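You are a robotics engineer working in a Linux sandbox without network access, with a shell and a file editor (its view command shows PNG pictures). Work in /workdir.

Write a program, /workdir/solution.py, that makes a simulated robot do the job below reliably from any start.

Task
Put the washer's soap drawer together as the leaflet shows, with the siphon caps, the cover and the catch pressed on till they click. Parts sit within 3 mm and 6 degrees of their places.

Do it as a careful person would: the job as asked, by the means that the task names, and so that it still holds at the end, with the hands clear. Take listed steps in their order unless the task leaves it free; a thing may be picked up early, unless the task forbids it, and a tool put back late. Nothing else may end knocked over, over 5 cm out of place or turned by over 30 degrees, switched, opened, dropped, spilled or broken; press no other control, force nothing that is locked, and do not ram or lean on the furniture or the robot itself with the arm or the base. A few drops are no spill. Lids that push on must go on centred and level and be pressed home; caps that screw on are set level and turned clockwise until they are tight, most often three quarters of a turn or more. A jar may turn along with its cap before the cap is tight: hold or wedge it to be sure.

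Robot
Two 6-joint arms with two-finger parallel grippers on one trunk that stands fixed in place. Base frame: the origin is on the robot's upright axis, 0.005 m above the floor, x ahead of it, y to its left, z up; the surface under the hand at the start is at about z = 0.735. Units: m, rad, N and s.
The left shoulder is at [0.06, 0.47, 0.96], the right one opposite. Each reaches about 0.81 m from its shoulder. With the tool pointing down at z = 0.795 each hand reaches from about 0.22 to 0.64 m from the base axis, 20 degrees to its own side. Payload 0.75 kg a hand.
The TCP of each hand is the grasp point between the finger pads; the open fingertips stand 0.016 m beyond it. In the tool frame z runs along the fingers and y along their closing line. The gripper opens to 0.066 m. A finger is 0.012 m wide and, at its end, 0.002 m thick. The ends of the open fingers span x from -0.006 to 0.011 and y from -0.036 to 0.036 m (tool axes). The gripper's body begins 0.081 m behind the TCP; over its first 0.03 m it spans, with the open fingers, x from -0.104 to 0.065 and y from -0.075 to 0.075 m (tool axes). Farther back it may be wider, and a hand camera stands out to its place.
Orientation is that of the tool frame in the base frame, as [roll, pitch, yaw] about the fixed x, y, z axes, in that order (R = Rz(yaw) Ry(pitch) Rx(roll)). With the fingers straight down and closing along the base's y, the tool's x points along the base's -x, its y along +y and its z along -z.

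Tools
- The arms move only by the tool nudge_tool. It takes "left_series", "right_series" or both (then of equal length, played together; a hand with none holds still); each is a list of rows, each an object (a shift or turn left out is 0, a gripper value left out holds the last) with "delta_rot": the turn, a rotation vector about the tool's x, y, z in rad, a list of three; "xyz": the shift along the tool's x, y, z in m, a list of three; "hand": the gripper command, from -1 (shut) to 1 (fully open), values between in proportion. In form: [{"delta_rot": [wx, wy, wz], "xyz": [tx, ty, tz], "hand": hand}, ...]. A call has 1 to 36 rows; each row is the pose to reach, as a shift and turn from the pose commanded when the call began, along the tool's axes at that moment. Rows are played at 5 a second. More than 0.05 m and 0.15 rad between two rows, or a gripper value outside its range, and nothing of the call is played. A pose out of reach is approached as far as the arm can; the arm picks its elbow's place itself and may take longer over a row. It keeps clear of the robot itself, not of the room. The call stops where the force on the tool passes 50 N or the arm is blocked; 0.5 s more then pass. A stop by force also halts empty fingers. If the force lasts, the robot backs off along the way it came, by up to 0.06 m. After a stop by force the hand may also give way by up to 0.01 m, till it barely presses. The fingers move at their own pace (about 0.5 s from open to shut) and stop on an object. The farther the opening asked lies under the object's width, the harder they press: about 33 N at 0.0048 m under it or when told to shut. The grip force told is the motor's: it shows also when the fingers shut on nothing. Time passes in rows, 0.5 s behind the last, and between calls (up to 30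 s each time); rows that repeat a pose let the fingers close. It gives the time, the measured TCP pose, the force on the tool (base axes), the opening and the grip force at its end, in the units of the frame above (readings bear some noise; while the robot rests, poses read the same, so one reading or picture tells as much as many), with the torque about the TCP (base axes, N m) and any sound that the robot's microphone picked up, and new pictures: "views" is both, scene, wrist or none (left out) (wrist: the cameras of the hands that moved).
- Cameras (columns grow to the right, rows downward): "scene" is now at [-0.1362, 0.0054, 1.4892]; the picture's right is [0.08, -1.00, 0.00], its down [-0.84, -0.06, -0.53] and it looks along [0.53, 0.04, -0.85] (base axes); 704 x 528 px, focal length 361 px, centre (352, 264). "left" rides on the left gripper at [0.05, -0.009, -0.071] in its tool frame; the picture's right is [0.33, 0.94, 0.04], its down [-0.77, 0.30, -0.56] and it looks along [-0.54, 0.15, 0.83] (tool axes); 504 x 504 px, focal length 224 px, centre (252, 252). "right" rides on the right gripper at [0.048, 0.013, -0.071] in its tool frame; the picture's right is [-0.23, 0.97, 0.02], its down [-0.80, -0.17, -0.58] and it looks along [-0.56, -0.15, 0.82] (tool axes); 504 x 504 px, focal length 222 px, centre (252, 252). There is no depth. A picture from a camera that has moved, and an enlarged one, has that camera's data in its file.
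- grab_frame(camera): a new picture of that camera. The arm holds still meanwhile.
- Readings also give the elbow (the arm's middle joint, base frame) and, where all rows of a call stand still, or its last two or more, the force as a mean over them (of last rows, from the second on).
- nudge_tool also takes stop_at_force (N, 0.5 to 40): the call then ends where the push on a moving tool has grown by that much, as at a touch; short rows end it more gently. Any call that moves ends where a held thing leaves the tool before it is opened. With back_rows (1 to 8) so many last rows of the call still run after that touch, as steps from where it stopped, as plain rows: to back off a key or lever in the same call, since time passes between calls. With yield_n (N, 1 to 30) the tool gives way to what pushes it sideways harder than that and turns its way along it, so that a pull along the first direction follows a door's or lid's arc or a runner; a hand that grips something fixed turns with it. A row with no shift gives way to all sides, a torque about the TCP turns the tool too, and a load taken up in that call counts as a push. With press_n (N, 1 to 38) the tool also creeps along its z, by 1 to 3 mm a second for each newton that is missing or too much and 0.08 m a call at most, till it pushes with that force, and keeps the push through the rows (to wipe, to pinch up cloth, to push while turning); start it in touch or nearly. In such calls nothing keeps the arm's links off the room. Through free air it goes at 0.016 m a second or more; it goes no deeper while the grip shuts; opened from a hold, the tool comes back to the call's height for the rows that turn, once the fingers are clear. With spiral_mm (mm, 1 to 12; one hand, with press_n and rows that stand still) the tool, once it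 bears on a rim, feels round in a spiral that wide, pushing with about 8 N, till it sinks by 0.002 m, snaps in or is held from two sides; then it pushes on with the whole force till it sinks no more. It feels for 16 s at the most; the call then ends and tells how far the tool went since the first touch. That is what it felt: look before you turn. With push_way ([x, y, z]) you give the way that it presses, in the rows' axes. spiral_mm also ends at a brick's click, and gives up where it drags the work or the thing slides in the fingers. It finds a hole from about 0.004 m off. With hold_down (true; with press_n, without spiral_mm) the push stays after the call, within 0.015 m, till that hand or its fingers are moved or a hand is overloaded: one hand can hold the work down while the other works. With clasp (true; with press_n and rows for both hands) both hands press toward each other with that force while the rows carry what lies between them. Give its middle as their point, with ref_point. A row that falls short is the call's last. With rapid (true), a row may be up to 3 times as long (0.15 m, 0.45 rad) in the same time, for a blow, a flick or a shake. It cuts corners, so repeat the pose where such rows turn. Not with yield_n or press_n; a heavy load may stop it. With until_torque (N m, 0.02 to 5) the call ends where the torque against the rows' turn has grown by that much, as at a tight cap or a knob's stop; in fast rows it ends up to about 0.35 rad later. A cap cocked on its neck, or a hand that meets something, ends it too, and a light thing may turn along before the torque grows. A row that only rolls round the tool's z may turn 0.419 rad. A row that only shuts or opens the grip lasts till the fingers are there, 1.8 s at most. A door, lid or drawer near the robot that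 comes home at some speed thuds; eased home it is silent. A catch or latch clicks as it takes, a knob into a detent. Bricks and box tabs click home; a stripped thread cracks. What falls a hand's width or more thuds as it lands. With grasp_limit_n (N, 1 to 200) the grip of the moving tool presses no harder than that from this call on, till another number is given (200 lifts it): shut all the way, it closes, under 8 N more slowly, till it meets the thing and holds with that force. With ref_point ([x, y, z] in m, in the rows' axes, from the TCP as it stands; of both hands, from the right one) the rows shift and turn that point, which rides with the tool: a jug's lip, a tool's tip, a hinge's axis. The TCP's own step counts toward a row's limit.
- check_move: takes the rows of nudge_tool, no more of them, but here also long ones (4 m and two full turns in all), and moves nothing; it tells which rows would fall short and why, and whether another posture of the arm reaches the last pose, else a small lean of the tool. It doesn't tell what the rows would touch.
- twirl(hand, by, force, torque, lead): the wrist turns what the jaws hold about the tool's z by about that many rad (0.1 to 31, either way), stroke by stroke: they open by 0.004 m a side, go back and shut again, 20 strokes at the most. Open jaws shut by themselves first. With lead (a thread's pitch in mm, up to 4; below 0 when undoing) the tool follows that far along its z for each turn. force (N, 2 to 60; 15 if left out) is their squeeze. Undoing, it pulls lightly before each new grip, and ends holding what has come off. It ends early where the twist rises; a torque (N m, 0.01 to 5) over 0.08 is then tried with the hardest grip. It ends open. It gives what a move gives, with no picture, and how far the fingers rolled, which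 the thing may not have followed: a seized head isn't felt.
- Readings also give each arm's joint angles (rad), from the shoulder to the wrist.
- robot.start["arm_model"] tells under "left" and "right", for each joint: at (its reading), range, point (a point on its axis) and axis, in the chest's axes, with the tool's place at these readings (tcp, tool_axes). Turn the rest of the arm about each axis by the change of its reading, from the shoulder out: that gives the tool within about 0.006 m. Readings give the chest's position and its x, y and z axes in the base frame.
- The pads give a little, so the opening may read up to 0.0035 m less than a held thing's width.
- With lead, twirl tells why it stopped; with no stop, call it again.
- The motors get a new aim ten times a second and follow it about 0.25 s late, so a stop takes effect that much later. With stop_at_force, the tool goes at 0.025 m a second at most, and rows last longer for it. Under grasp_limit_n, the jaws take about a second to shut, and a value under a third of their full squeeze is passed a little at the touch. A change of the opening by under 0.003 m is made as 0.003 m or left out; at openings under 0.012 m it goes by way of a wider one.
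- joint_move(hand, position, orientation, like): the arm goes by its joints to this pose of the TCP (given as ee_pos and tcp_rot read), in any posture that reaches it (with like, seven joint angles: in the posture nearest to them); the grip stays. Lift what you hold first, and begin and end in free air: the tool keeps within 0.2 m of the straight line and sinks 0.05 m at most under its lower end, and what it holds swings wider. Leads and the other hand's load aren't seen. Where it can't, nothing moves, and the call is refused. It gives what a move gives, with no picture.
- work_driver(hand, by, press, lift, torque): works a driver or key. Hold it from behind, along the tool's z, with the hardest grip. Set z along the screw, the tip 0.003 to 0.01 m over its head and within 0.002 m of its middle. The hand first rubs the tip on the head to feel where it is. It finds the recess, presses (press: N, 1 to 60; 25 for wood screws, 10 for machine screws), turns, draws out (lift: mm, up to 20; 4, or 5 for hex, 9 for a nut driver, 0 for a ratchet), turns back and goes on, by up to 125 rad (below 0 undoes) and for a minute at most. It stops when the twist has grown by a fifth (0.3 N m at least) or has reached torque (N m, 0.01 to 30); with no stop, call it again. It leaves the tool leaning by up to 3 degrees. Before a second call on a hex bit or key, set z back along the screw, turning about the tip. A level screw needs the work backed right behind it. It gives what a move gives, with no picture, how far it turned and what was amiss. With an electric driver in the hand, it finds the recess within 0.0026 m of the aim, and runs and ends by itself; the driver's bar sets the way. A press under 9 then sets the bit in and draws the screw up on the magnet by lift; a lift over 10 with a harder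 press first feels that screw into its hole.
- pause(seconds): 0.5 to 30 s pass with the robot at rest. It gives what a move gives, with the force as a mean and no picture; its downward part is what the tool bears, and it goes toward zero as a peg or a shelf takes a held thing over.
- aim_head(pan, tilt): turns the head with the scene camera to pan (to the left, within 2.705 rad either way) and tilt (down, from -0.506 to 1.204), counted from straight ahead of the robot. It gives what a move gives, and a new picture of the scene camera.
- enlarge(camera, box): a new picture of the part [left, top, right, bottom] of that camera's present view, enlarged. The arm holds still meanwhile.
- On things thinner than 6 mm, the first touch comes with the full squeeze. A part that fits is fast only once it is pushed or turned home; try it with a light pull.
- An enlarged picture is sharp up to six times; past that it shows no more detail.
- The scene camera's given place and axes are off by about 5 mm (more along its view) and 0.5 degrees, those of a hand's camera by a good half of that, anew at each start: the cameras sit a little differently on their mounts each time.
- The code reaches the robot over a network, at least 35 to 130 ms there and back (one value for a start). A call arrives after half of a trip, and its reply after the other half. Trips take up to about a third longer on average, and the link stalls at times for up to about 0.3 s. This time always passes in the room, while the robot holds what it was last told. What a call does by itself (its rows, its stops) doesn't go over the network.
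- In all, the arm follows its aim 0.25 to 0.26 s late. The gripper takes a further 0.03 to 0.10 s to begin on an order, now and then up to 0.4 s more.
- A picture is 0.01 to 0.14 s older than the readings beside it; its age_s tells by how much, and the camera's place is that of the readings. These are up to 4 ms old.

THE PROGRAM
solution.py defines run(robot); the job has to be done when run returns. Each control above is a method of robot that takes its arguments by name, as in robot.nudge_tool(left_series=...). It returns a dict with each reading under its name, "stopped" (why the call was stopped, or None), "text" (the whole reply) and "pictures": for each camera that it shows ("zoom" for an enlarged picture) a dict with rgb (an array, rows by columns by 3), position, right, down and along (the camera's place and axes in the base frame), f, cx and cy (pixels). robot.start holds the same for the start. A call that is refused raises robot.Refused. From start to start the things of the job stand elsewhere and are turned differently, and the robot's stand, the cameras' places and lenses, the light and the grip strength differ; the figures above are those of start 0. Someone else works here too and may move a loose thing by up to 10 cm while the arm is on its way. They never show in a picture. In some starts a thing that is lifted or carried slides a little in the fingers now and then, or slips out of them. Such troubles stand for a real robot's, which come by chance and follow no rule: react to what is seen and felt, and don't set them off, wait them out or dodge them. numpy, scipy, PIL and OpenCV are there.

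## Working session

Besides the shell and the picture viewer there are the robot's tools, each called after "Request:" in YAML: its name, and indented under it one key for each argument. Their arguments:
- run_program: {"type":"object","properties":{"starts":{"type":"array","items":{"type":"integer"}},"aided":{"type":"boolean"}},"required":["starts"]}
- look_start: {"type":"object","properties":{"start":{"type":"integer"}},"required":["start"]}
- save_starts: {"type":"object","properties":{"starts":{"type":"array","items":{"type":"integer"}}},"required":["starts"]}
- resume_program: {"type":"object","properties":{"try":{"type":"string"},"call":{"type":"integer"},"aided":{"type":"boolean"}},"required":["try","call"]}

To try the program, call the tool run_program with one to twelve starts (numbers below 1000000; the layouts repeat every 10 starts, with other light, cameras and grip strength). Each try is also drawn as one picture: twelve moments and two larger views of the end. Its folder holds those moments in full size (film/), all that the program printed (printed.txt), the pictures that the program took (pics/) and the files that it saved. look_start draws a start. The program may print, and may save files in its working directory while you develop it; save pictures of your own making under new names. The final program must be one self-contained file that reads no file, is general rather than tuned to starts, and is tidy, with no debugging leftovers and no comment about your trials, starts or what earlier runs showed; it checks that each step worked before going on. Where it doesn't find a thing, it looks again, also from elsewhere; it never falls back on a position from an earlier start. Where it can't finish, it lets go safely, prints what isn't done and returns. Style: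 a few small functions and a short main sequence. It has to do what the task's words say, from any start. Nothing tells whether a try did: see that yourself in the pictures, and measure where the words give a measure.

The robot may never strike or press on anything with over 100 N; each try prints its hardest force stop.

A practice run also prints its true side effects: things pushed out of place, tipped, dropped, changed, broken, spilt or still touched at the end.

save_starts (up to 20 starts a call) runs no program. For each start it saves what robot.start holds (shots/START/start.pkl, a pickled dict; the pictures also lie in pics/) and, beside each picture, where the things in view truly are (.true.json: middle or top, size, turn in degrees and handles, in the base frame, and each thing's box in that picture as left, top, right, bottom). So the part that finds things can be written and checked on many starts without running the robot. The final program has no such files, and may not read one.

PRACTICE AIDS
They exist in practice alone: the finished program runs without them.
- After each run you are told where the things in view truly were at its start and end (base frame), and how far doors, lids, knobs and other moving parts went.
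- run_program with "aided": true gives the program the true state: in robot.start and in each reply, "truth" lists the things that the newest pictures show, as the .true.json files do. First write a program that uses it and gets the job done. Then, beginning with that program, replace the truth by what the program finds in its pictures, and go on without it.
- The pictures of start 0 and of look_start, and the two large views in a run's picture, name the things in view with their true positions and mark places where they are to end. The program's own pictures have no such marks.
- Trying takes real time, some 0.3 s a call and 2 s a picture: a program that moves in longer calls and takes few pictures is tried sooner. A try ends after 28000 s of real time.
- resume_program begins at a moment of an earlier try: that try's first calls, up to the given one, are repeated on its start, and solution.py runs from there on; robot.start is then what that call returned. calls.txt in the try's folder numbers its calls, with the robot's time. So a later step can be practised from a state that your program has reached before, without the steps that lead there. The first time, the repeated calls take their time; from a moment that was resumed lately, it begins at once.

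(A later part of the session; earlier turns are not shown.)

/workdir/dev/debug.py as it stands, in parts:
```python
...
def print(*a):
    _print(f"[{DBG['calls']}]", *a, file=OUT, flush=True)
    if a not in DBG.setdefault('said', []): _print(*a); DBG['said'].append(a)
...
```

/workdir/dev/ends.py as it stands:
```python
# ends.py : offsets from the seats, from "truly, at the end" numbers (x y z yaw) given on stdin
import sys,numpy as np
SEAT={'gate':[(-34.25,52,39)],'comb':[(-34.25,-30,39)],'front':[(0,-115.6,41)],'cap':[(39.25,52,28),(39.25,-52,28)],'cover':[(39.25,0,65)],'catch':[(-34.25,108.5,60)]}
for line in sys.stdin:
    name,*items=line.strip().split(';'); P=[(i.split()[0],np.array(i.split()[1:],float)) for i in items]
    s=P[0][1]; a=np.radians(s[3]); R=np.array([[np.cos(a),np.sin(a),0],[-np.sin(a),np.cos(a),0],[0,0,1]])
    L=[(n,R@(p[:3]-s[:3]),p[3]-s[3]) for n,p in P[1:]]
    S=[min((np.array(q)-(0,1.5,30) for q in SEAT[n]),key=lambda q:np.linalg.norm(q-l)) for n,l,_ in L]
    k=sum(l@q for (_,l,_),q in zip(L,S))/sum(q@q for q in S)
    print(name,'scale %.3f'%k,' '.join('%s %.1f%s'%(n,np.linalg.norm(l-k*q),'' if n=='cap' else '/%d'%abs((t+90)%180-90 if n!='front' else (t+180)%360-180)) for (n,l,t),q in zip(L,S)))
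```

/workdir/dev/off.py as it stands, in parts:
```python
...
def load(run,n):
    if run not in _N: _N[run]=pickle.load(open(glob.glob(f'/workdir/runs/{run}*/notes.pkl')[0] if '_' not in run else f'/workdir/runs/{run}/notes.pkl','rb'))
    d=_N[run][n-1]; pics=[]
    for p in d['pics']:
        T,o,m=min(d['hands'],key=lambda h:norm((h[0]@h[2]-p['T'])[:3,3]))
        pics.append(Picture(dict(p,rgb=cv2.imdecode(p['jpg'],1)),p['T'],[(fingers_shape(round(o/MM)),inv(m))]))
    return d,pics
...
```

View /workdir/runs/057_start6643/film.png

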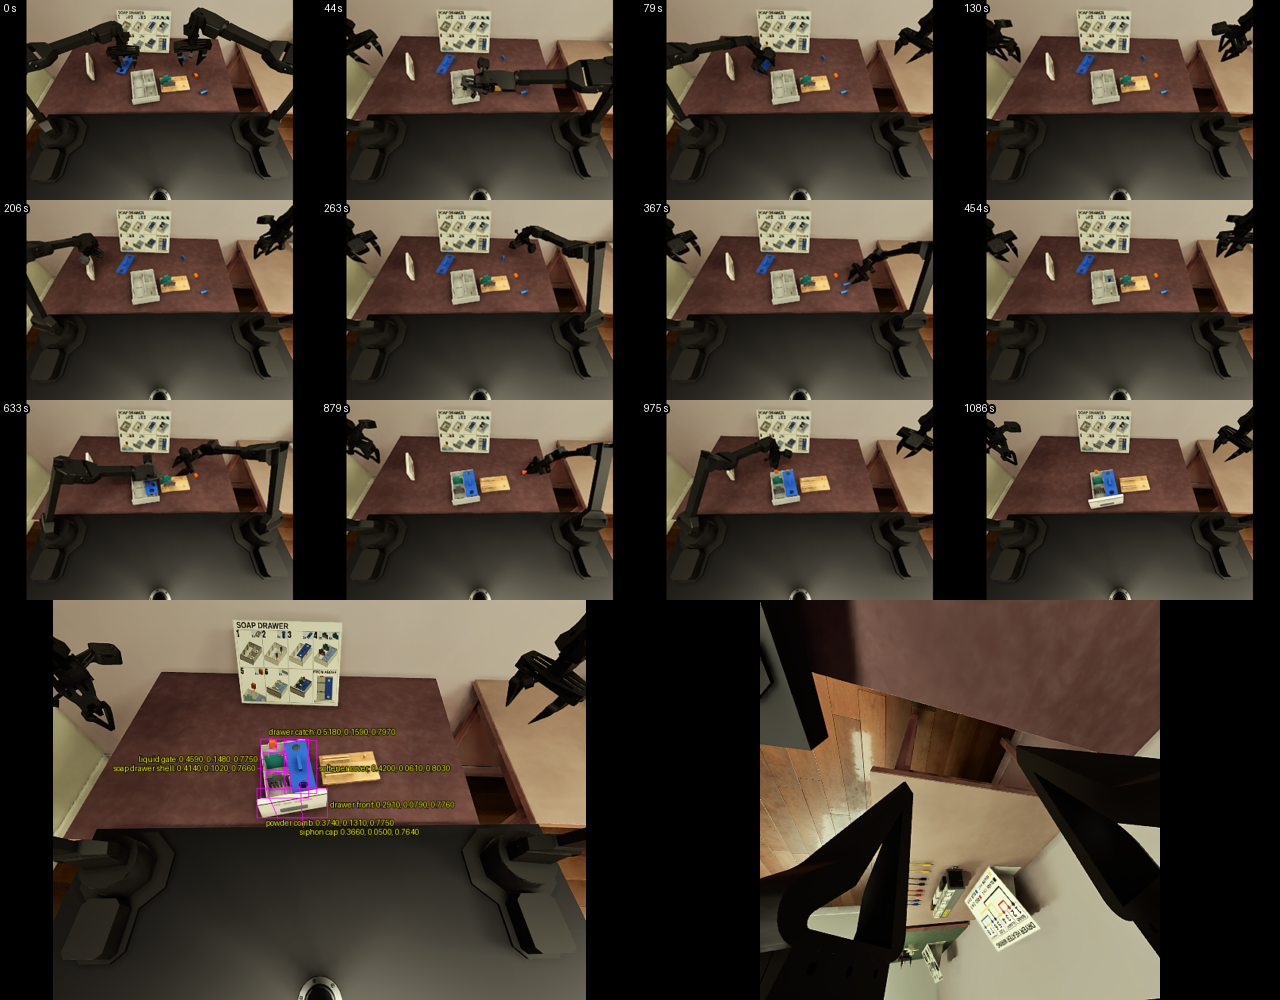

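Request:
run_program:
  starts: [7750,7751,7752,7753,7754,7755,7756,7757,7758,7759,7763,7766]

```text
start 7750: the program ran to its end; ended at 991 s after 536 calls; force stops 0; side effects: none; picture: runs/058_start7750/film.png
truly, at the start (base frame, m): soap drawer shell middle [0.507, 0.119, 0.765], turned 96.0 degrees; liquid gate middle [0.471, -0.077, 0.779], turned 112.0 degrees; powder comb middle [0.505, -0.063, 0.779], turned 121.0 degrees; drawer front middle [0.575, 0.392, 0.774], turned -178.0 degrees; siphon cap middle [0.615, -0.296, 0.746], turned -67.0 degrees; siphon cap middle [0.709, -0.252, 0.746], turned -41.0 degrees; softener cover middle [0.507, 0.27, 0.748], turned -92.0 degrees; drawer catch middle [0.611, -0.035, 0.741], turned 48.0 degrees; slotted board middle [0.511, -0.102, 0.748], turned -68.0 degrees
truly, at the end (base frame, m): soap drawer shell middle [0.319, 0.07, 0.765], turned 156.0 degrees; liquid gate middle [0.329, 0.013, 0.773], turned 156.0 degrees; powder comb middle [0.36, 0.085, 0.773], turned 156.0 degrees; drawer front middle [0.364, 0.172, 0.774], turned 156.0 degrees; siphon cap middle [0.305, 0.132, 0.763], turned -172.0 degrees; softener cover middle [0.285, 0.087, 0.798], turned 156.0 degrees; drawer catch middle [0.307, -0.036, 0.793], turned 156.0 degrees
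Setback: the left arm stopped: stopped in row 8 (left hand): the held thing left the tool; the commanded pose is now the measured one.
The soap drawer is assembled.

start 7751: the program ran to its end; ended at 971 s after 557 calls; force stops 0; side effects: none; picture: runs/058_start7751/film.png
truly, at the start (base frame, m): soap drawer shell middle [0.475, -0.082, 0.766], turned 92.0 degrees; liquid gate middle [0.444, -0.232, 0.782], turned 91.0 degrees; powder comb middle [0.47, -0.257, 0.782], turned 85.0 degrees; drawer front middle [0.577, 0.315, 0.777], turned 89.0 degrees; siphon cap middle [0.516, -0.491, 0.745], turned -59.0 degrees; siphon cap middle [0.663, -0.321, 0.745], turned 34.0 degrees; softener cover middle [0.474, 0.117, 0.747], turned -111.0 degrees; drawer catch middle [0.578, -0.259, 0.741], turned -49.0 degrees; slotted board middle [0.46, -0.296, 0.747], turned -90.0 degrees
truly, at the end (base frame, m): soap drawer shell middle [0.316, -0.028, 0.766], turned 84.0 degrees; liquid gate middle [0.259, -0.059, 0.776], turned 84.0 degrees; powder comb middle [0.345, -0.066, 0.776], turned 84.0 degrees; drawer front middle [0.438, -0.04, 0.777], turned 84.0 degrees; siphon cap middle [0.267, 0.019, 0.764], turned 158.0 degrees; softener cover middle [0.322, 0.013, 0.803], turned -96.0 degrees; drawer catch middle [0.201, -0.052, 0.797], turned -95.0 degrees; slotted board middle [0.46, -0.296, 0.747], turned -90.0 degrees
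Setback: the right arm stopped: stopped in row 3 (right hand): the held thing left the tool; the commanded pose is now the measured one.
The soap drawer is assembled.

start 7752: the program ran to its end; ended at 1035 s after 536 calls; force stops 0; side effects: none; picture: runs/058_start7752/film.png
truly, at the start (base frame, m): soap drawer shell middle [0.482, -0.026, 0.774], turned 94.0 degrees; liquid gate middle [0.409, -0.236, 0.79], turned 85.0 degrees; powder comb middle [0.469, -0.249, 0.79], turned 89.0 degrees; drawer front middle [0.67, 0.178, 0.785], turned -97.0 degrees; siphon cap middle [0.615, -0.359, 0.752], turned -105.0 degrees; siphon cap middle [0.511, -0.321, 0.761], turned 88.0 degrees; softener cover middle [0.406, 0.126, 0.755], turned 95.0 degrees; drawer catch middle [0.644, -0.123, 0.748], turned -175.0 degrees; slotted board middle [0.455, -0.291, 0.755], turned -93.0 degrees
truly, at the end (base frame, m): soap drawer shell middle [0.346, -0.053, 0.774], turned 93.0 degrees; liquid gate middle [0.293, -0.091, 0.784], turned 93.0 degrees; powder comb middle [0.381, -0.087, 0.784], turned 93.0 degrees; drawer front middle [0.472, -0.047, 0.785], turned 93.0 degrees; softener cover middle [0.346, -0.01, 0.812], turned 93.0 degrees; drawer catch middle [0.233, -0.095, 0.805], turned 92.0 degrees; slotted board middle [0.455, -0.291, 0.755], turned -93.0 degrees
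The soap drawer is assembled.

start 7753: the program ran to its end; ended at 1000 s after 560 calls; force stops 0; side effects: none; picture: runs/058_start7753/film.png
truly, at the start (base frame, m): soap drawer shell middle [0.419, 0.102, 0.766], turned -81.0 degrees; liquid gate middle [0.459, -0.048, 0.782], turned 109.0 degrees; powder comb middle [0.418, -0.072, 0.782], turned 96.0 degrees; drawer front middle [0.597, 0.518, 0.776], turned 18.0 degrees; siphon cap middle [0.722, -0.202, 0.745], turned -35.0 degrees; siphon cap middle [0.411, -0.286, 0.745], turned -132.0 degrees; softener cover middle [0.661, 0.262, 0.747], turned 73.0 degrees; drawer catch middle [0.533, -0.277, 0.74], turned 113.0 degrees; slotted board middle [0.454, -0.111, 0.747], turned -84.0 degrees
truly, at the end (base frame, m): soap drawer shell middle [0.424, 0.098, 0.766], turned -80.0 degrees; liquid gate middle [0.47, 0.144, 0.775], turned 100.0 degrees; powder comb middle [0.385, 0.127, 0.775], turned 100.0 degrees; drawer front middle [0.302, 0.074, 0.776], turned -80.0 degrees; siphon cap middle [0.376, 0.046, 0.764], turned -162.0 degrees; softener cover middle [0.43, 0.056, 0.803], turned 100.0 degrees; drawer catch middle [0.529, 0.154, 0.797], turned -80.0 degrees
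The soap drawer is assembled.

start 7754: the program ran to its end; ended at 956 s after 515 calls; force stops 0; side effects: none; picture: runs/058_start7754/film.png
truly, at the start (base frame, m): soap drawer shell middle [0.421, 0.024, 0.778], turned 88.0 degrees; liquid gate middle [0.431, -0.17, 0.793], turned 108.0 degrees; powder comb middle [0.471, -0.147, 0.793], turned 115.0 degrees; drawer front middle [0.602, 0.304, 0.788], turned 108.0 degrees; siphon cap middle [0.405, -0.264, 0.762], turned -102.0 degrees; siphon cap middle [0.426, -0.065, 0.757], turned -113.0 degrees; softener cover middle [0.457, 0.322, 0.76], turned -30.0 degrees; drawer catch middle [0.607, -0.111, 0.753], turned 102.0 degrees; slotted board middle [0.46, -0.197, 0.76], turned -65.0 degrees
truly, at the end (base frame, m): soap drawer shell middle [0.327, 0.077, 0.778], turned 88.0 degrees; liquid gate middle [0.274, 0.043, 0.787], turned 88.0 degrees; powder comb middle [0.358, 0.042, 0.787], turned 88.0 degrees; drawer front middle [0.445, 0.073, 0.788], turned 88.0 degrees; siphon cap middle [0.276, 0.119, 0.776], turned 128.0 degrees; softener cover middle [0.329, 0.117, 0.814], turned -92.0 degrees; drawer catch middle [0.217, 0.045, 0.808], turned 87.0 degrees; slotted board middle [0.459, -0.198, 0.76], turned -65.0 degrees
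The soap drawer is assembled.

start 7755: the program ran to its end; ended at 825 s after 486 calls; force stops 0; side effects: none; picture: runs/058_start7755/film.png
truly, at the start (base frame, m): soap drawer shell middle [0.5, -0.073, 0.772], turned 68.0 degrees; liquid gate middle [0.338, -0.315, 0.786], turned -85.0 degrees; powder comb middle [0.413, -0.303, 0.786], turned 96.0 degrees; drawer front middle [0.528, 0.296, 0.782], turned 83.0 degrees; siphon cap middle [0.592, -0.251, 0.754], turned 12.0 degrees; siphon cap middle [0.585, -0.416, 0.754], turned -20.0 degrees; softener cover middle [0.565, 0.095, 0.756], turned -108.0 degrees; drawer catch middle [0.633, -0.168, 0.75], turned 170.0 degrees; slotted board middle [0.389, -0.343, 0.756], turned -84.0 degrees
truly, at the end (base frame, m): soap drawer shell middle [0.355, -0.051, 0.772], turned 158.0 degrees; liquid gate middle [0.368, -0.107, 0.781], turned -22.0 degrees; powder comb middle [0.396, -0.036, 0.781], turned -22.0 degrees; drawer front middle [0.396, 0.05, 0.782], turned 158.0 degrees; siphon cap middle [0.304, -0.081, 0.771], turned 19.0 degrees; siphon cap middle [0.34, 0.009, 0.771], turned 167.0 degrees; softener cover middle [0.322, -0.036, 0.805], turned 158.0 degrees; drawer catch middle [0.348, -0.156, 0.8], turned -22.0 degrees; slotted board middle [0.389, -0.343, 0.756], turned -84.0 degrees
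The soap drawer is assembled.

start 7756: the program ran to its end; ended at 1360 s after 723 calls; force stops 0; side effects: none; picture: runs/058_start7756/film.png
truly, at the start (base frame, m): soap drawer shell middle [0.486, -0.012, 0.762], turned -1.0 degrees; liquid gate middle [0.456, -0.308, 0.777], turned 98.0 degrees; powder comb middle [0.494, -0.285, 0.777], turned 87.0 degrees; drawer front middle [0.665, 0.259, 0.772], turned 77.0 degrees; siphon cap middle [0.38, -0.331, 0.743], turned -135.0 degrees; siphon cap middle [0.597, -0.288, 0.743], turned -153.0 degrees; softener cover middle [0.49, 0.295, 0.745], turned 138.0 degrees; drawer catch middle [0.502, -0.447, 0.738], turned -171.0 degrees; slotted board middle [0.5, -0.325, 0.745], turned -83.0 degrees; leaflet middle [0.846, -0.156, 0.864], turned -98.0 degrees
truly, at the end (base frame, m): soap drawer shell middle [0.352, -0.002, 0.762], turned 122.0 degrees; liquid gate middle [0.328, -0.057, 0.771], turned 122.0 degrees; powder comb middle [0.395, -0.014, 0.771], turned 122.0 degrees; drawer front middle [0.449, 0.058, 0.772], turned 122.0 degrees; siphon cap middle [0.376, 0.057, 0.76], turned -78.0 degrees; softener cover middle [0.334, 0.031, 0.796], turned 122.0 degrees; drawer catch middle [0.282, -0.085, 0.79], turned 122.0 degrees; slotted board middle [0.5, -0.325, 0.745], turned -83.0 degrees
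Setback: the shell is not where it was.
Setback: the front is not where it was.
Setback: the front is not where it was.
The soap drawer is assembled.

start 7757: the program ran to its end; ended at 1072 s after 553 calls; force stops 0; side effects: none; picture: runs/058_start7757/film.png
truly, at the start (base frame, m): soap drawer shell middle [0.549, -0.011, 0.781], turned 69.0 degrees; liquid gate middle [0.544, -0.208, 0.796], turned 44.0 degrees; powder comb middle [0.58, -0.234, 0.796], turned 33.0 degrees; drawer front middle [0.464, 0.357, 0.791], turned 150.0 degrees; siphon cap middle [0.575, -0.379, 0.76], turned 82.0 degrees; siphon cap middle [0.655, -0.178, 0.76], turned 31.0 degrees; softener cover middle [0.401, 0.153, 0.762], turned 93.0 degrees; drawer catch middle [0.599, 0.19, 0.755], turned 114.0 degrees; slotted board middle [0.536, -0.259, 0.762], turned -136.0 degrees
truly, at the end (base frame, m): soap drawer shell middle [0.324, -0.032, 0.781], turned 98.0 degrees; liquid gate middle [0.276, -0.074, 0.79], turned -82.0 degrees; powder comb middle [0.362, -0.063, 0.79], turned 98.0 degrees; drawer front middle [0.444, -0.016, 0.791], turned 98.0 degrees; siphon cap middle [0.266, 0.002, 0.779], turned -124.0 degrees; softener cover middle [0.32, 0.009, 0.817], turned -82.0 degrees; drawer catch middle [0.218, -0.082, 0.811], turned 98.0 degrees; slotted board middle [0.536, -0.259, 0.762], turned -136.0 degrees
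Setback: the catch does not lie as planned.
The soap drawer is assembled.

start 7758: the program ran to its end; ended at 941 s after 531 calls; force stops 0; side effects: none; picture: runs/058_start7758/film.png
truly, at the start (base frame, m): soap drawer shell middle [0.548, 0.033, 0.771], turned 95.0 degrees; liquid gate middle [0.484, -0.208, 0.786], turned 101.0 degrees; powder comb middle [0.523, -0.202, 0.786], turned 99.0 degrees; drawer front middle [0.432, 0.297, 0.781], turned 15.0 degrees; siphon cap middle [0.582, -0.093, 0.749], turned 45.0 degrees; siphon cap middle [0.415, -0.273, 0.749], turned -175.0 degrees; softener cover middle [0.522, 0.171, 0.751], turned -84.0 degrees; drawer catch middle [0.398, -0.222, 0.745], turned 129.0 degrees; slotted board middle [0.524, -0.244, 0.751], turned -79.0 degrees
truly, at the end (base frame, m): soap drawer shell middle [0.347, -0.048, 0.771], turned 155.0 degrees; liquid gate middle [0.358, -0.112, 0.78], turned 155.0 degrees; powder comb middle [0.395, -0.033, 0.78], turned 155.0 degrees; drawer front middle [0.4, 0.064, 0.781], turned 155.0 degrees; siphon cap middle [0.287, -0.078, 0.768], turned -70.0 degrees; siphon cap middle [0.334, 0.021, 0.768], turned -152.0 degrees; softener cover middle [0.311, -0.029, 0.808], turned 155.0 degrees; drawer catch middle [0.332, -0.166, 0.801], turned -26.0 degrees; slotted board middle [0.523, -0.244, 0.751], turned -79.0 degrees
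The soap drawer is assembled.

start 7759: the program ran to its end; ended at 1059 s after 576 calls; force stops 0; side effects: none; picture: runs/058_start7759/film.png
truly, at the start (base frame, m): soap drawer shell middle [0.438, -0.07, 0.774], turned 91.0 degrees; liquid gate middle [0.544, -0.312, 0.789], turned 80.0 degrees; powder comb middle [0.605, -0.323, 0.789], turned 80.0 degrees; drawer front middle [0.624, 0.291, 0.784], turned 7.0 degrees; siphon cap middle [0.635, -0.162, 0.753], turned 33.0 degrees; siphon cap middle [0.423, -0.461, 0.753], turned -54.0 degrees; softener cover middle [0.444, 0.092, 0.755], turned -92.0 degrees; drawer catch middle [0.598, -0.022, 0.748], turned -81.0 degrees; slotted board middle [0.567, -0.358, 0.755], turned -100.0 degrees
truly, at the end (base frame, m): soap drawer shell middle [0.335, -0.075, 0.774], turned 92.0 degrees; liquid gate middle [0.284, -0.113, 0.783], turned -88.0 degrees; powder comb middle [0.369, -0.11, 0.783], turned 92.0 degrees; drawer front middle [0.457, -0.071, 0.784], turned 92.0 degrees; softener cover middle [0.335, -0.034, 0.81], turned -88.0 degrees; drawer catch middle [0.224, -0.114, 0.804], turned -88.0 degrees; slotted board middle [0.566, -0.358, 0.755], turned -100.0 degrees
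Setback: the gate does not lie as planned.
Setback: the front does not lie as planned.
The soap drawer is assembled.

start 7763: the program ran to its end; ended at 880 s after 481 calls; force stops 0; side effects: none; picture: runs/058_start7763/film.png
truly, at the start (base frame, m): soap drawer shell middle [0.419, 0.102, 0.766], turned -81.0 degrees; liquid gate middle [0.459, -0.048, 0.782], turned 109.0 degrees; powder comb middle [0.418, -0.072, 0.782], turned 96.0 degrees; drawer front middle [0.597, 0.518, 0.776], turned 18.0 degrees; siphon cap middle [0.722, -0.207, 0.745], turned -53.0 degrees; siphon cap middle [0.385, -0.298, 0.745], turned 25.0 degrees; softener cover middle [0.661, 0.262, 0.747], turned 73.0 degrees; drawer catch middle [0.533, -0.277, 0.74], turned 113.0 degrees; slotted board middle [0.454, -0.111, 0.747], turned -84.0 degrees
truly, at the end (base frame, m): soap drawer shell middle [0.42, 0.1, 0.766], turned -81.0 degrees; liquid gate middle [0.468, 0.143, 0.775], turned 99.0 degrees; powder comb middle [0.382, 0.131, 0.775], turned 99.0 degrees; drawer front middle [0.297, 0.08, 0.776], turned -81.0 degrees; siphon cap middle [0.37, 0.05, 0.764], turned 175.0 degrees; softener cover middle [0.425, 0.058, 0.803], turned 99.0 degrees; drawer catch middle [0.527, 0.153, 0.797], turned -81.0 degrees
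The soap drawer is assembled.

start 7766: the program ran to its end; ended at 1231 s after 677 calls; force stops 0; side effects: none; picture: runs/058_start7766/film.png
truly, at the start (base frame, m): soap drawer shell middle [0.486, -0.012, 0.762], turned -1.0 degrees; liquid gate middle [0.456, -0.308, 0.777], turned 98.0 degrees; powder comb middle [0.494, -0.285, 0.777], turned 87.0 degrees; drawer front middle [0.665, 0.259, 0.772], turned 77.0 degrees; siphon cap middle [0.379, -0.332, 0.743], turned -124.0 degrees; siphon cap middle [0.592, -0.285, 0.743], turned -153.0 degrees; softener cover middle [0.49, 0.295, 0.745], turned 138.0 degrees; drawer catch middle [0.502, -0.447, 0.738], turned -171.0 degrees; slotted board middle [0.5, -0.325, 0.745], turned -83.0 degrees
truly, at the end (base frame, m): soap drawer shell middle [0.339, -0.081, 0.762], turned 32.0 degrees; liquid gate middle [0.286, -0.058, 0.771], turned -148.0 degrees; powder comb middle [0.328, -0.125, 0.771], turned 32.0 degrees; drawer front middle [0.4, -0.176, 0.772], turned 32.0 degrees; siphon cap middle [0.399, -0.105, 0.76], turned -48.0 degrees; softener cover middle [0.372, -0.062, 0.796], turned 32.0 degrees; drawer catch middle [0.256, -0.012, 0.79], turned -146.0 degrees; slotted board middle [0.5, -0.326, 0.745], turned -83.0 degrees
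Setback: the catch is not where it was.
Setback: the catch does not lie as planned.
Setback: the catch does not lie as planned.
Setback: the catch does not lie as planned.
Setback: the catch is not between the fingers.
Setback: the front does not lie as planned.
The soap drawer is assembled.
```

```bash
cd /workdir && cat dev/caps.py; python3 -c "
import json
print([t['name'] for t in json.load(open('shots/200/pics/000_scene.true.json'))['things']])"
```

```text
# caps.py RUN : the last view of the shell before the cover comes, and the leaflet
import glob,cv2,numpy as np,os,sys,json
num=lambda f:int(os.path.basename(f).split('_')[0]); ims=[]; S=250
cam=lambda f:json.load(open(f[:-3]+'json'))
def blue(f,c=0):
    h=cv2.cvtColor(cv2.imread(f),cv2.COLOR_BGR2HSV); h=h[c:len(h)-c,c:len(h)-c]; return ((h[...,0]>97)&(h[...,0]<122)&(h[...,1]>100)&(h[...,2]>30)).mean()
for d in sorted(glob.glob(f'/workdir/runs/{sys.argv[1]}*')):
    fs=sorted(glob.glob(d+'/pics/*.png'),key=num); N={num(f):f for f in fs}; last=None
    for f in fs:
        n=num(f)
        if 150<n<450 and 'zoom' in f and 'zoom' in N.get(n-1,'') and n+1 not in N and n-2 not in N and cam(N[n-1])['f']>1.8*cam(f)['f'] and blue(N[n-1],200)>.3 and blue(f)<.04: last=f
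    im=cv2.resize(cv2.imread(last),(S,S),interpolation=cv2.INTER_AREA); cv2.putText(im,d[-4:]+' '+str(num(last)),(3,16),0,.6,(255,0,255),2)
    f=min((f for f in fs if 0<num(f)<110 and 'zoom' not in f),key=lambda f:-cam(f)['along'][0]); c=cam(f)
    P=np.array([[.84,.33,1.04],[.84,-.33,1.04],[.72,-.33,.72],[.72,.33,.72]])-c['position']; P=P@np.array([c['right'],c['down'],c['along']]).T
    H=cv2.getPerspectiveTransform(np.float32(P[:,:2]/P[:,2:]*c['f']+[c['cx'],c['cy']]),np.float32([[0,0],[S,0],[S,140],[0,140]]))
    ims.append(np.vstack([im,cv2.warpPerspective(cv2.imread(f),H,(S,140))]))
c=(len(ims)+1)//2; ims+=[ims[0]*0]*(2*c-len(ims))
cv2.imwrite('/tmp/s.png',np.vstack([np.hstack(ims[:c]),np.hstack(ims[c:])]))
['soap drawer shell', 'liquid gate', 'powder comb', 'drawer front', 'siphon cap', 'siphon cap', 'softener cover', 'drawer catch', 'slotted board']
```

```bash
cd /workdir && python3 dev/ends.py <<'EOF'
7750;shell 319 70 765 156;gate 329 13 773 156;comb 360 85 773 156;front 364 172 774 156;cap 305 132 763 0;cover 285 87 798 156;catch 307 -36 793 156
7751;shell 316 -28 766 84;gate 259 -59 776 84;comb 345 -66 776 84;front 438 -40 777 84;cap 267 19 764 0;cover 322 13 803 -96;catch 201 -52 797 -95
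7752;shell 346 -53 774 93;gate 293 -91 784 93;comb 381 -87 784 93;front 472 -47 785 93;cover 346 -10 812 93;catch 233 -95 805 92
7753;shell 424 98 766 -80;gate 470 144 775 100;comb 385 127 775 100;front 302 74 776 -80;cap 376 46 764 0;cover 430 56 803 100;catch 529 154 797 -80
7754;shell 327 77 778 88;gate 274 43 787 88;comb 358 42 787 88;front 445 73 788 88;cap 276 119 776 0;cover 329 117 814 -92;catch 217 45 808 87
7755;shell 355 -51 772 158;gate 368 -107 781 -22;comb 396 -36 781 -22;front 396 50 782 158;cap 304 -81 771 0;cap 340 9 771 0;cover 322 -36 805 158;catch 348 -156 800 -22
7756;shell 352 -2 762 122;gate 328 -57 771 122;comb 395 -14 771 122;front 449 58 772 122;cap 376 57 760 0;cover 334 31 796 122;catch 282 -85 790 122
7757;shell 324 -32 781 98;gate 276 -74 790 -82;comb 362 -63 790 98;front 444 -16 791 98;cap 266 2 779 0;cover 320 9 817 -82;catch 218 -82 811 98
7758;shell 347 -48 771 155;gate 358 -112 780 155;comb 395 -33 780 155;front 400 64 781 155;cap 287 -78 768 0;cap 334 21 768 0;cover 311 -29 808 155;catch 332 -166 801 -26
7759;shell 335 -75 774 92;gate 284 -113 783 -88;comb 369 -110 783 92;front 457 -71 784 92;cover 335 -34 810 -88;catch 224 -114 804 -88
7763;shell 420 100 766 -81;gate 468 143 775 99;comb 382 131 775 99;front 297 80 776 -81;cap 370 50 764 0;cover 425 58 803 99;catch 527 153 797 -81
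7766;shell 339 -81 762 32;gate 286 -58 771 -148;comb 328 -125 771 32;front 400 -176 772 32;cap 399 -105 760 0;cover 372 -62 796 32;catch 256 -12 790 -146
EOF
python3 dev/caps.py 058; for d in runs/058*; do echo -n "$d "; grep -ciE 'heard.*(snap|click)' $d/calls.txt; done; head -c 600 runs/058_start7750/calls.txt
```

```text
7750 scale 0.950 gate 0.6/0 comb 1.4/0 front 1.5/0 cap 0.7 cover 0.8/0 catch 0.6/0
7751 scale 1.049 gate 1.1/0 comb 1.3/0 front 1.0/0 cap 0.8 cover 0.4/0 catch 0.6/1
7752 scale 1.073 gate 1.8/0 comb 1.2/0 front 1.1/0 cover 1.1/0 catch 1.4/1
7753 scale 1.060 gate 1.2/0 comb 1.1/0 front 3.0/0 cap 1.3 cover 0.8/0 catch 1.1/0
7754 scale 1.017 gate 1.1/0 comb 1.0/0 front 1.6/0 cap 1.1 cover 1.0/0 catch 1.1/1
7755 scale 0.934 gate 1.2/0 comb 0.7/0 front 0.5/0 cap 1.1 cap 0.9 cover 0.6/0 catch 0.9/0
7756 scale 0.968 gate 1.0/0 comb 0.5/0 front 1.1/0 cap 0.7 cover 0.9/0 catch 1.1/0
7757 scale 1.040 gate 1.2/0 comb 0.8/0 front 1.8/0 cap 1.0 cover 0.6/0 catch 1.6/0
7758 scale 1.057 gate 1.0/0 comb 1.3/0 front 1.8/0 cap 1.2 cap 1.2 cover 0.9/0 catch 1.7/1
7759 scale 1.042 gate 0.7/0 comb 0.6/0 front 1.5/0 cover 0.5/0 catch 1.6/0
7763 scale 1.061 gate 1.6/0 comb 1.0/0 front 1.8/0 cap 0.4 cover 0.6/0 catch 1.2/0
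7766 scale 0.963 gate 1.1/0 comb 1.2/0 front 1.5/0 cap 0.7 cover 0.4/0 catch 1.3/2
runs/058_start7750 0
runs/058_start7751 0
runs/058_start7752 0
runs/058_start7753 0
runs/058_start7754 0
runs/058_start7755 0
runs/058_start7756 0
runs/058_start7757 0
runs/058_start7758 0
runs/058_start7759 0
runs/058_start7763 0
runs/058_start7766 0
1 6.9 s nudge_tool
2 9.9 s nudge_tool
3 10.0 s grab_frame
4 10.1 s enlarge
5 15.2 s nudge_tool
6 15.3 s enlarge
7 15.5 s enlarge
8 23.4 s nudge_tool
9 23.5 s enlarge
10 29.9 s nudge_tool
11 30.0 s enlarge
12 40.8 s nudge_tool
13 40.9 s enlarge
14 52.1 s nudge_tool
15 52.2 s enlarge
16 55.4 s nudge_tool
17 55.5 s enlarge
18 59.6 s nudge_tool
19 59.6 s enlarge
20 67.7 s nudge_tool
21 72.9 s nudge_tool
22 73.0 s enlarge
23 73.2 s enlarge
24 79.2 s nudge_tool
25 79.3 s enlarge
26 83.7 s nudge_tool
27 83.8 s enlarge
28 91.5 s nudge_tool
29 91.6 s enlarge
30 97.9 s nudge_tool
31 98.0 s enlarge
32 10
```

View /tmp/s.png

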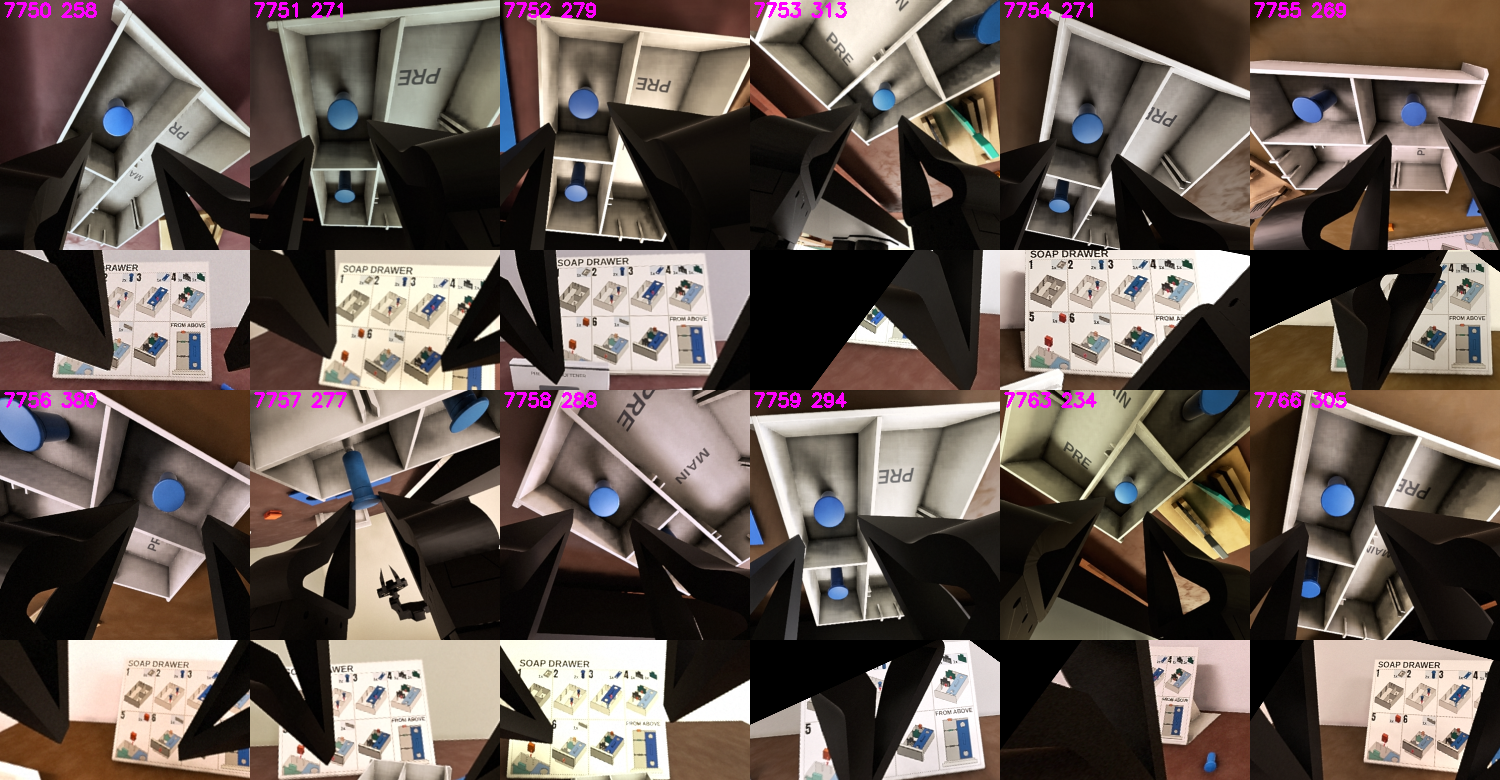

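```bash
cd /workdir && python3 - <<'EOF'
import json
for s in (3,103,203,5528):
    t={t['name']:t for t in json.load(open(f'shots/{s}/pics/000_scene.true.json'))['things']}
    print(s,[(k,t[k]['size'],t[k]['centre'][2]) for k in ('soap drawer shell','drawer front') if k in t])
import numpy as np
np.set_printoptions(precision=1,suppress=True)
SEAT={'gate':(-34.25,52,39),'comb':(-34.25,-30,39),'front':(0,-115.6,41),'cap':(39.25,-52,28),'cover':(39.25,0,65),'catch':(-34.25,108.5,60)}
for line,k in (("shell 424 98 766 -80;gate 470 144 775 100;comb 385 127 775 100;front 302 74 776 -80;cap 376 46 764 0;cover 430 56 803 100;catch 529 154 797 -80",1.06),
  ("shell 349 -47 771 160;gate 366 -110 780 160;comb 396 -28 780 160;front 393 68 781 160;cap 330 20 768 0;cover 311 -31 808 159;catch 344 -166 801 -21",1.056)):
    P=[(i.split()[0],np.array(i.split()[1:],float)) for i in line.split(';')]; s=P[0][1]
    for dy in (-.5,0,.5):
        a=np.radians(s[3]+dy); R=np.array([[np.cos(a),np.sin(a),0],[-np.sin(a),np.cos(a),0],[0,0,1]])
        print(dy,*[f"{n} {R@(p[:3]-s[:3])-k*(np.array(SEAT[n])-(0,1.5,31))}" for n,p in P[1:]])
EOF
```

```text
3 [('soap drawer shell', [0.176, 0.237, 0.066], 0.766), ('drawer front', [0.212, 0.028, 0.087], 0.776)]
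103 [('soap drawer shell', [0.176, 0.237, 0.066], 0.766), ('drawer front', [0.212, 0.028, 0.087], 0.776)]
203 [('soap drawer shell', [0.176, 0.237, 0.066], 0.766), ('drawer front', [0.212, 0.028, 0.087], 0.776)]
5528 [('soap drawer shell', [0.176, 0.236, 0.066], 0.771), ('drawer front', [0.212, 0.028, 0.087], 0.781)]
-0.5 gate [-1.5 -0.6  0.5] comb [ 1.3 -0.3  0.5] front [ 3.5 -0.2 -0.6] cap [1.8 0.8 1.2] cover [0.8 0.6 1. ] catch [-1.6 -0.6  0.3]
0 gate [-1.  -0.2  0.5] comb [1.  0.  0.5] front [ 2.5 -0.2 -0.6] cap [1.3 0.4 1.2] cover [0.8 0.2 1. ] catch [-0.6 -0.3  0.3]
0.5 gate [-0.5  0.1  0.5] comb [0.7 0.3 0.5] front [ 1.4 -0.2 -0.6] cap [0.8 0.  1.2] cover [ 0.8 -0.2  1. ] catch [0.4 0.  0.3]
-0.5 gate [-1.8 -0.3  0.6] comb [-1.2 -1.   0.6] front [-0.9  0.5 -0.6] cap [-0.2  0.4  0.2] cover [-0.3 -0.1  1.1] catch [-0.8  0.2 -0.6]
0 gate [-1.4  0.1  0.6] comb [-1.5 -0.7  0.6] front [-2.   0.5 -0.6] cap [-0.7  0.   0.2] cover [-0.3 -0.5  1.1] catch [ 0.2  0.5 -0.6]
0.5 gate [-0.9  0.4  0.6] comb [-1.8 -0.3  0.6] front [-3.1  0.6 -0.6] cap [-1.2 -0.3  0.2] cover [-0.3 -0.8  1.1] catch [ 1.2  0.9 -0.6]
```

```bash
cd /workdir && sed -i 's/(0,1.5,30)/(0,1.5,31)/' dev/ends.py && ls runs/058_start7750/film | tr '\n' ' ' && cat > dev/leaf.py <<'EOF'
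import glob,cv2,numpy as np,sys
ims=[]
for r in sys.argv[1:]:
  for d in sorted(glob.glob(f'/workdir/runs/{r}_*')):
    fs=[f for f in sorted(glob.glob(d+'/film/*.png')) if cv2.imread(f).shape[1]==704]
    im=cv2.imread(fs[-2] if len(fs)>12 else fs[-1]); ims.append(im)
ref=cv2.imread('/workdir/runs/057_start6643/film.png')[618:708,232:344]; ref=cv2.cvtColor(cv2.resize(ref,None,fx=1.32,fy=1.32),cv2.COLOR_BGR2GRAY)
out=[]
for im in ims:
    p=cv2.copyMakeBorder(im,60,0,0,0,cv2.BORDER_REPLICATE)
    x,y=cv2.minMaxLoc(cv2.matchTemplate(cv2.GaussianBlur(abs(cv2.Laplacian(cv2.cvtColor(p[:260],cv2.COLOR_BGR2GRAY),cv2.CV_32F)),(0,0),3),np.ones(ref.shape,np.float32),cv2.TM_CCORR))[3]
    out.append(cv2.getRectSubPix(p,(190,140),(x+74,y+59)))
c=8; out+=[out[0]*0]*(-len(out)%c); cv2.imwrite('/tmp/s.png',np.vstack([np.hstack(out[i:i+c]) for i in range(0,len(out),c)]))
EOF
python3 dev/leaf.py 046 050 053 057 058
```

```text
00_0s.png 01_30s.png 02_79s.png 03_113s.png 04_173s.png 05_219s.png 06_311s.png 07_397s.png 08_550s.png 09_683s.png 10_894s.png 11_991s.png Traceback (most recent call last):
  File "/workdir/dev/leaf.py", line 6, in <module>
    im=cv2.imread(fs[-2] if len(fs)>12 else fs[-1]); ims.append(im)
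                                            ~~^^^^
IndexError: list index out of range
```

View /tmp/s.png

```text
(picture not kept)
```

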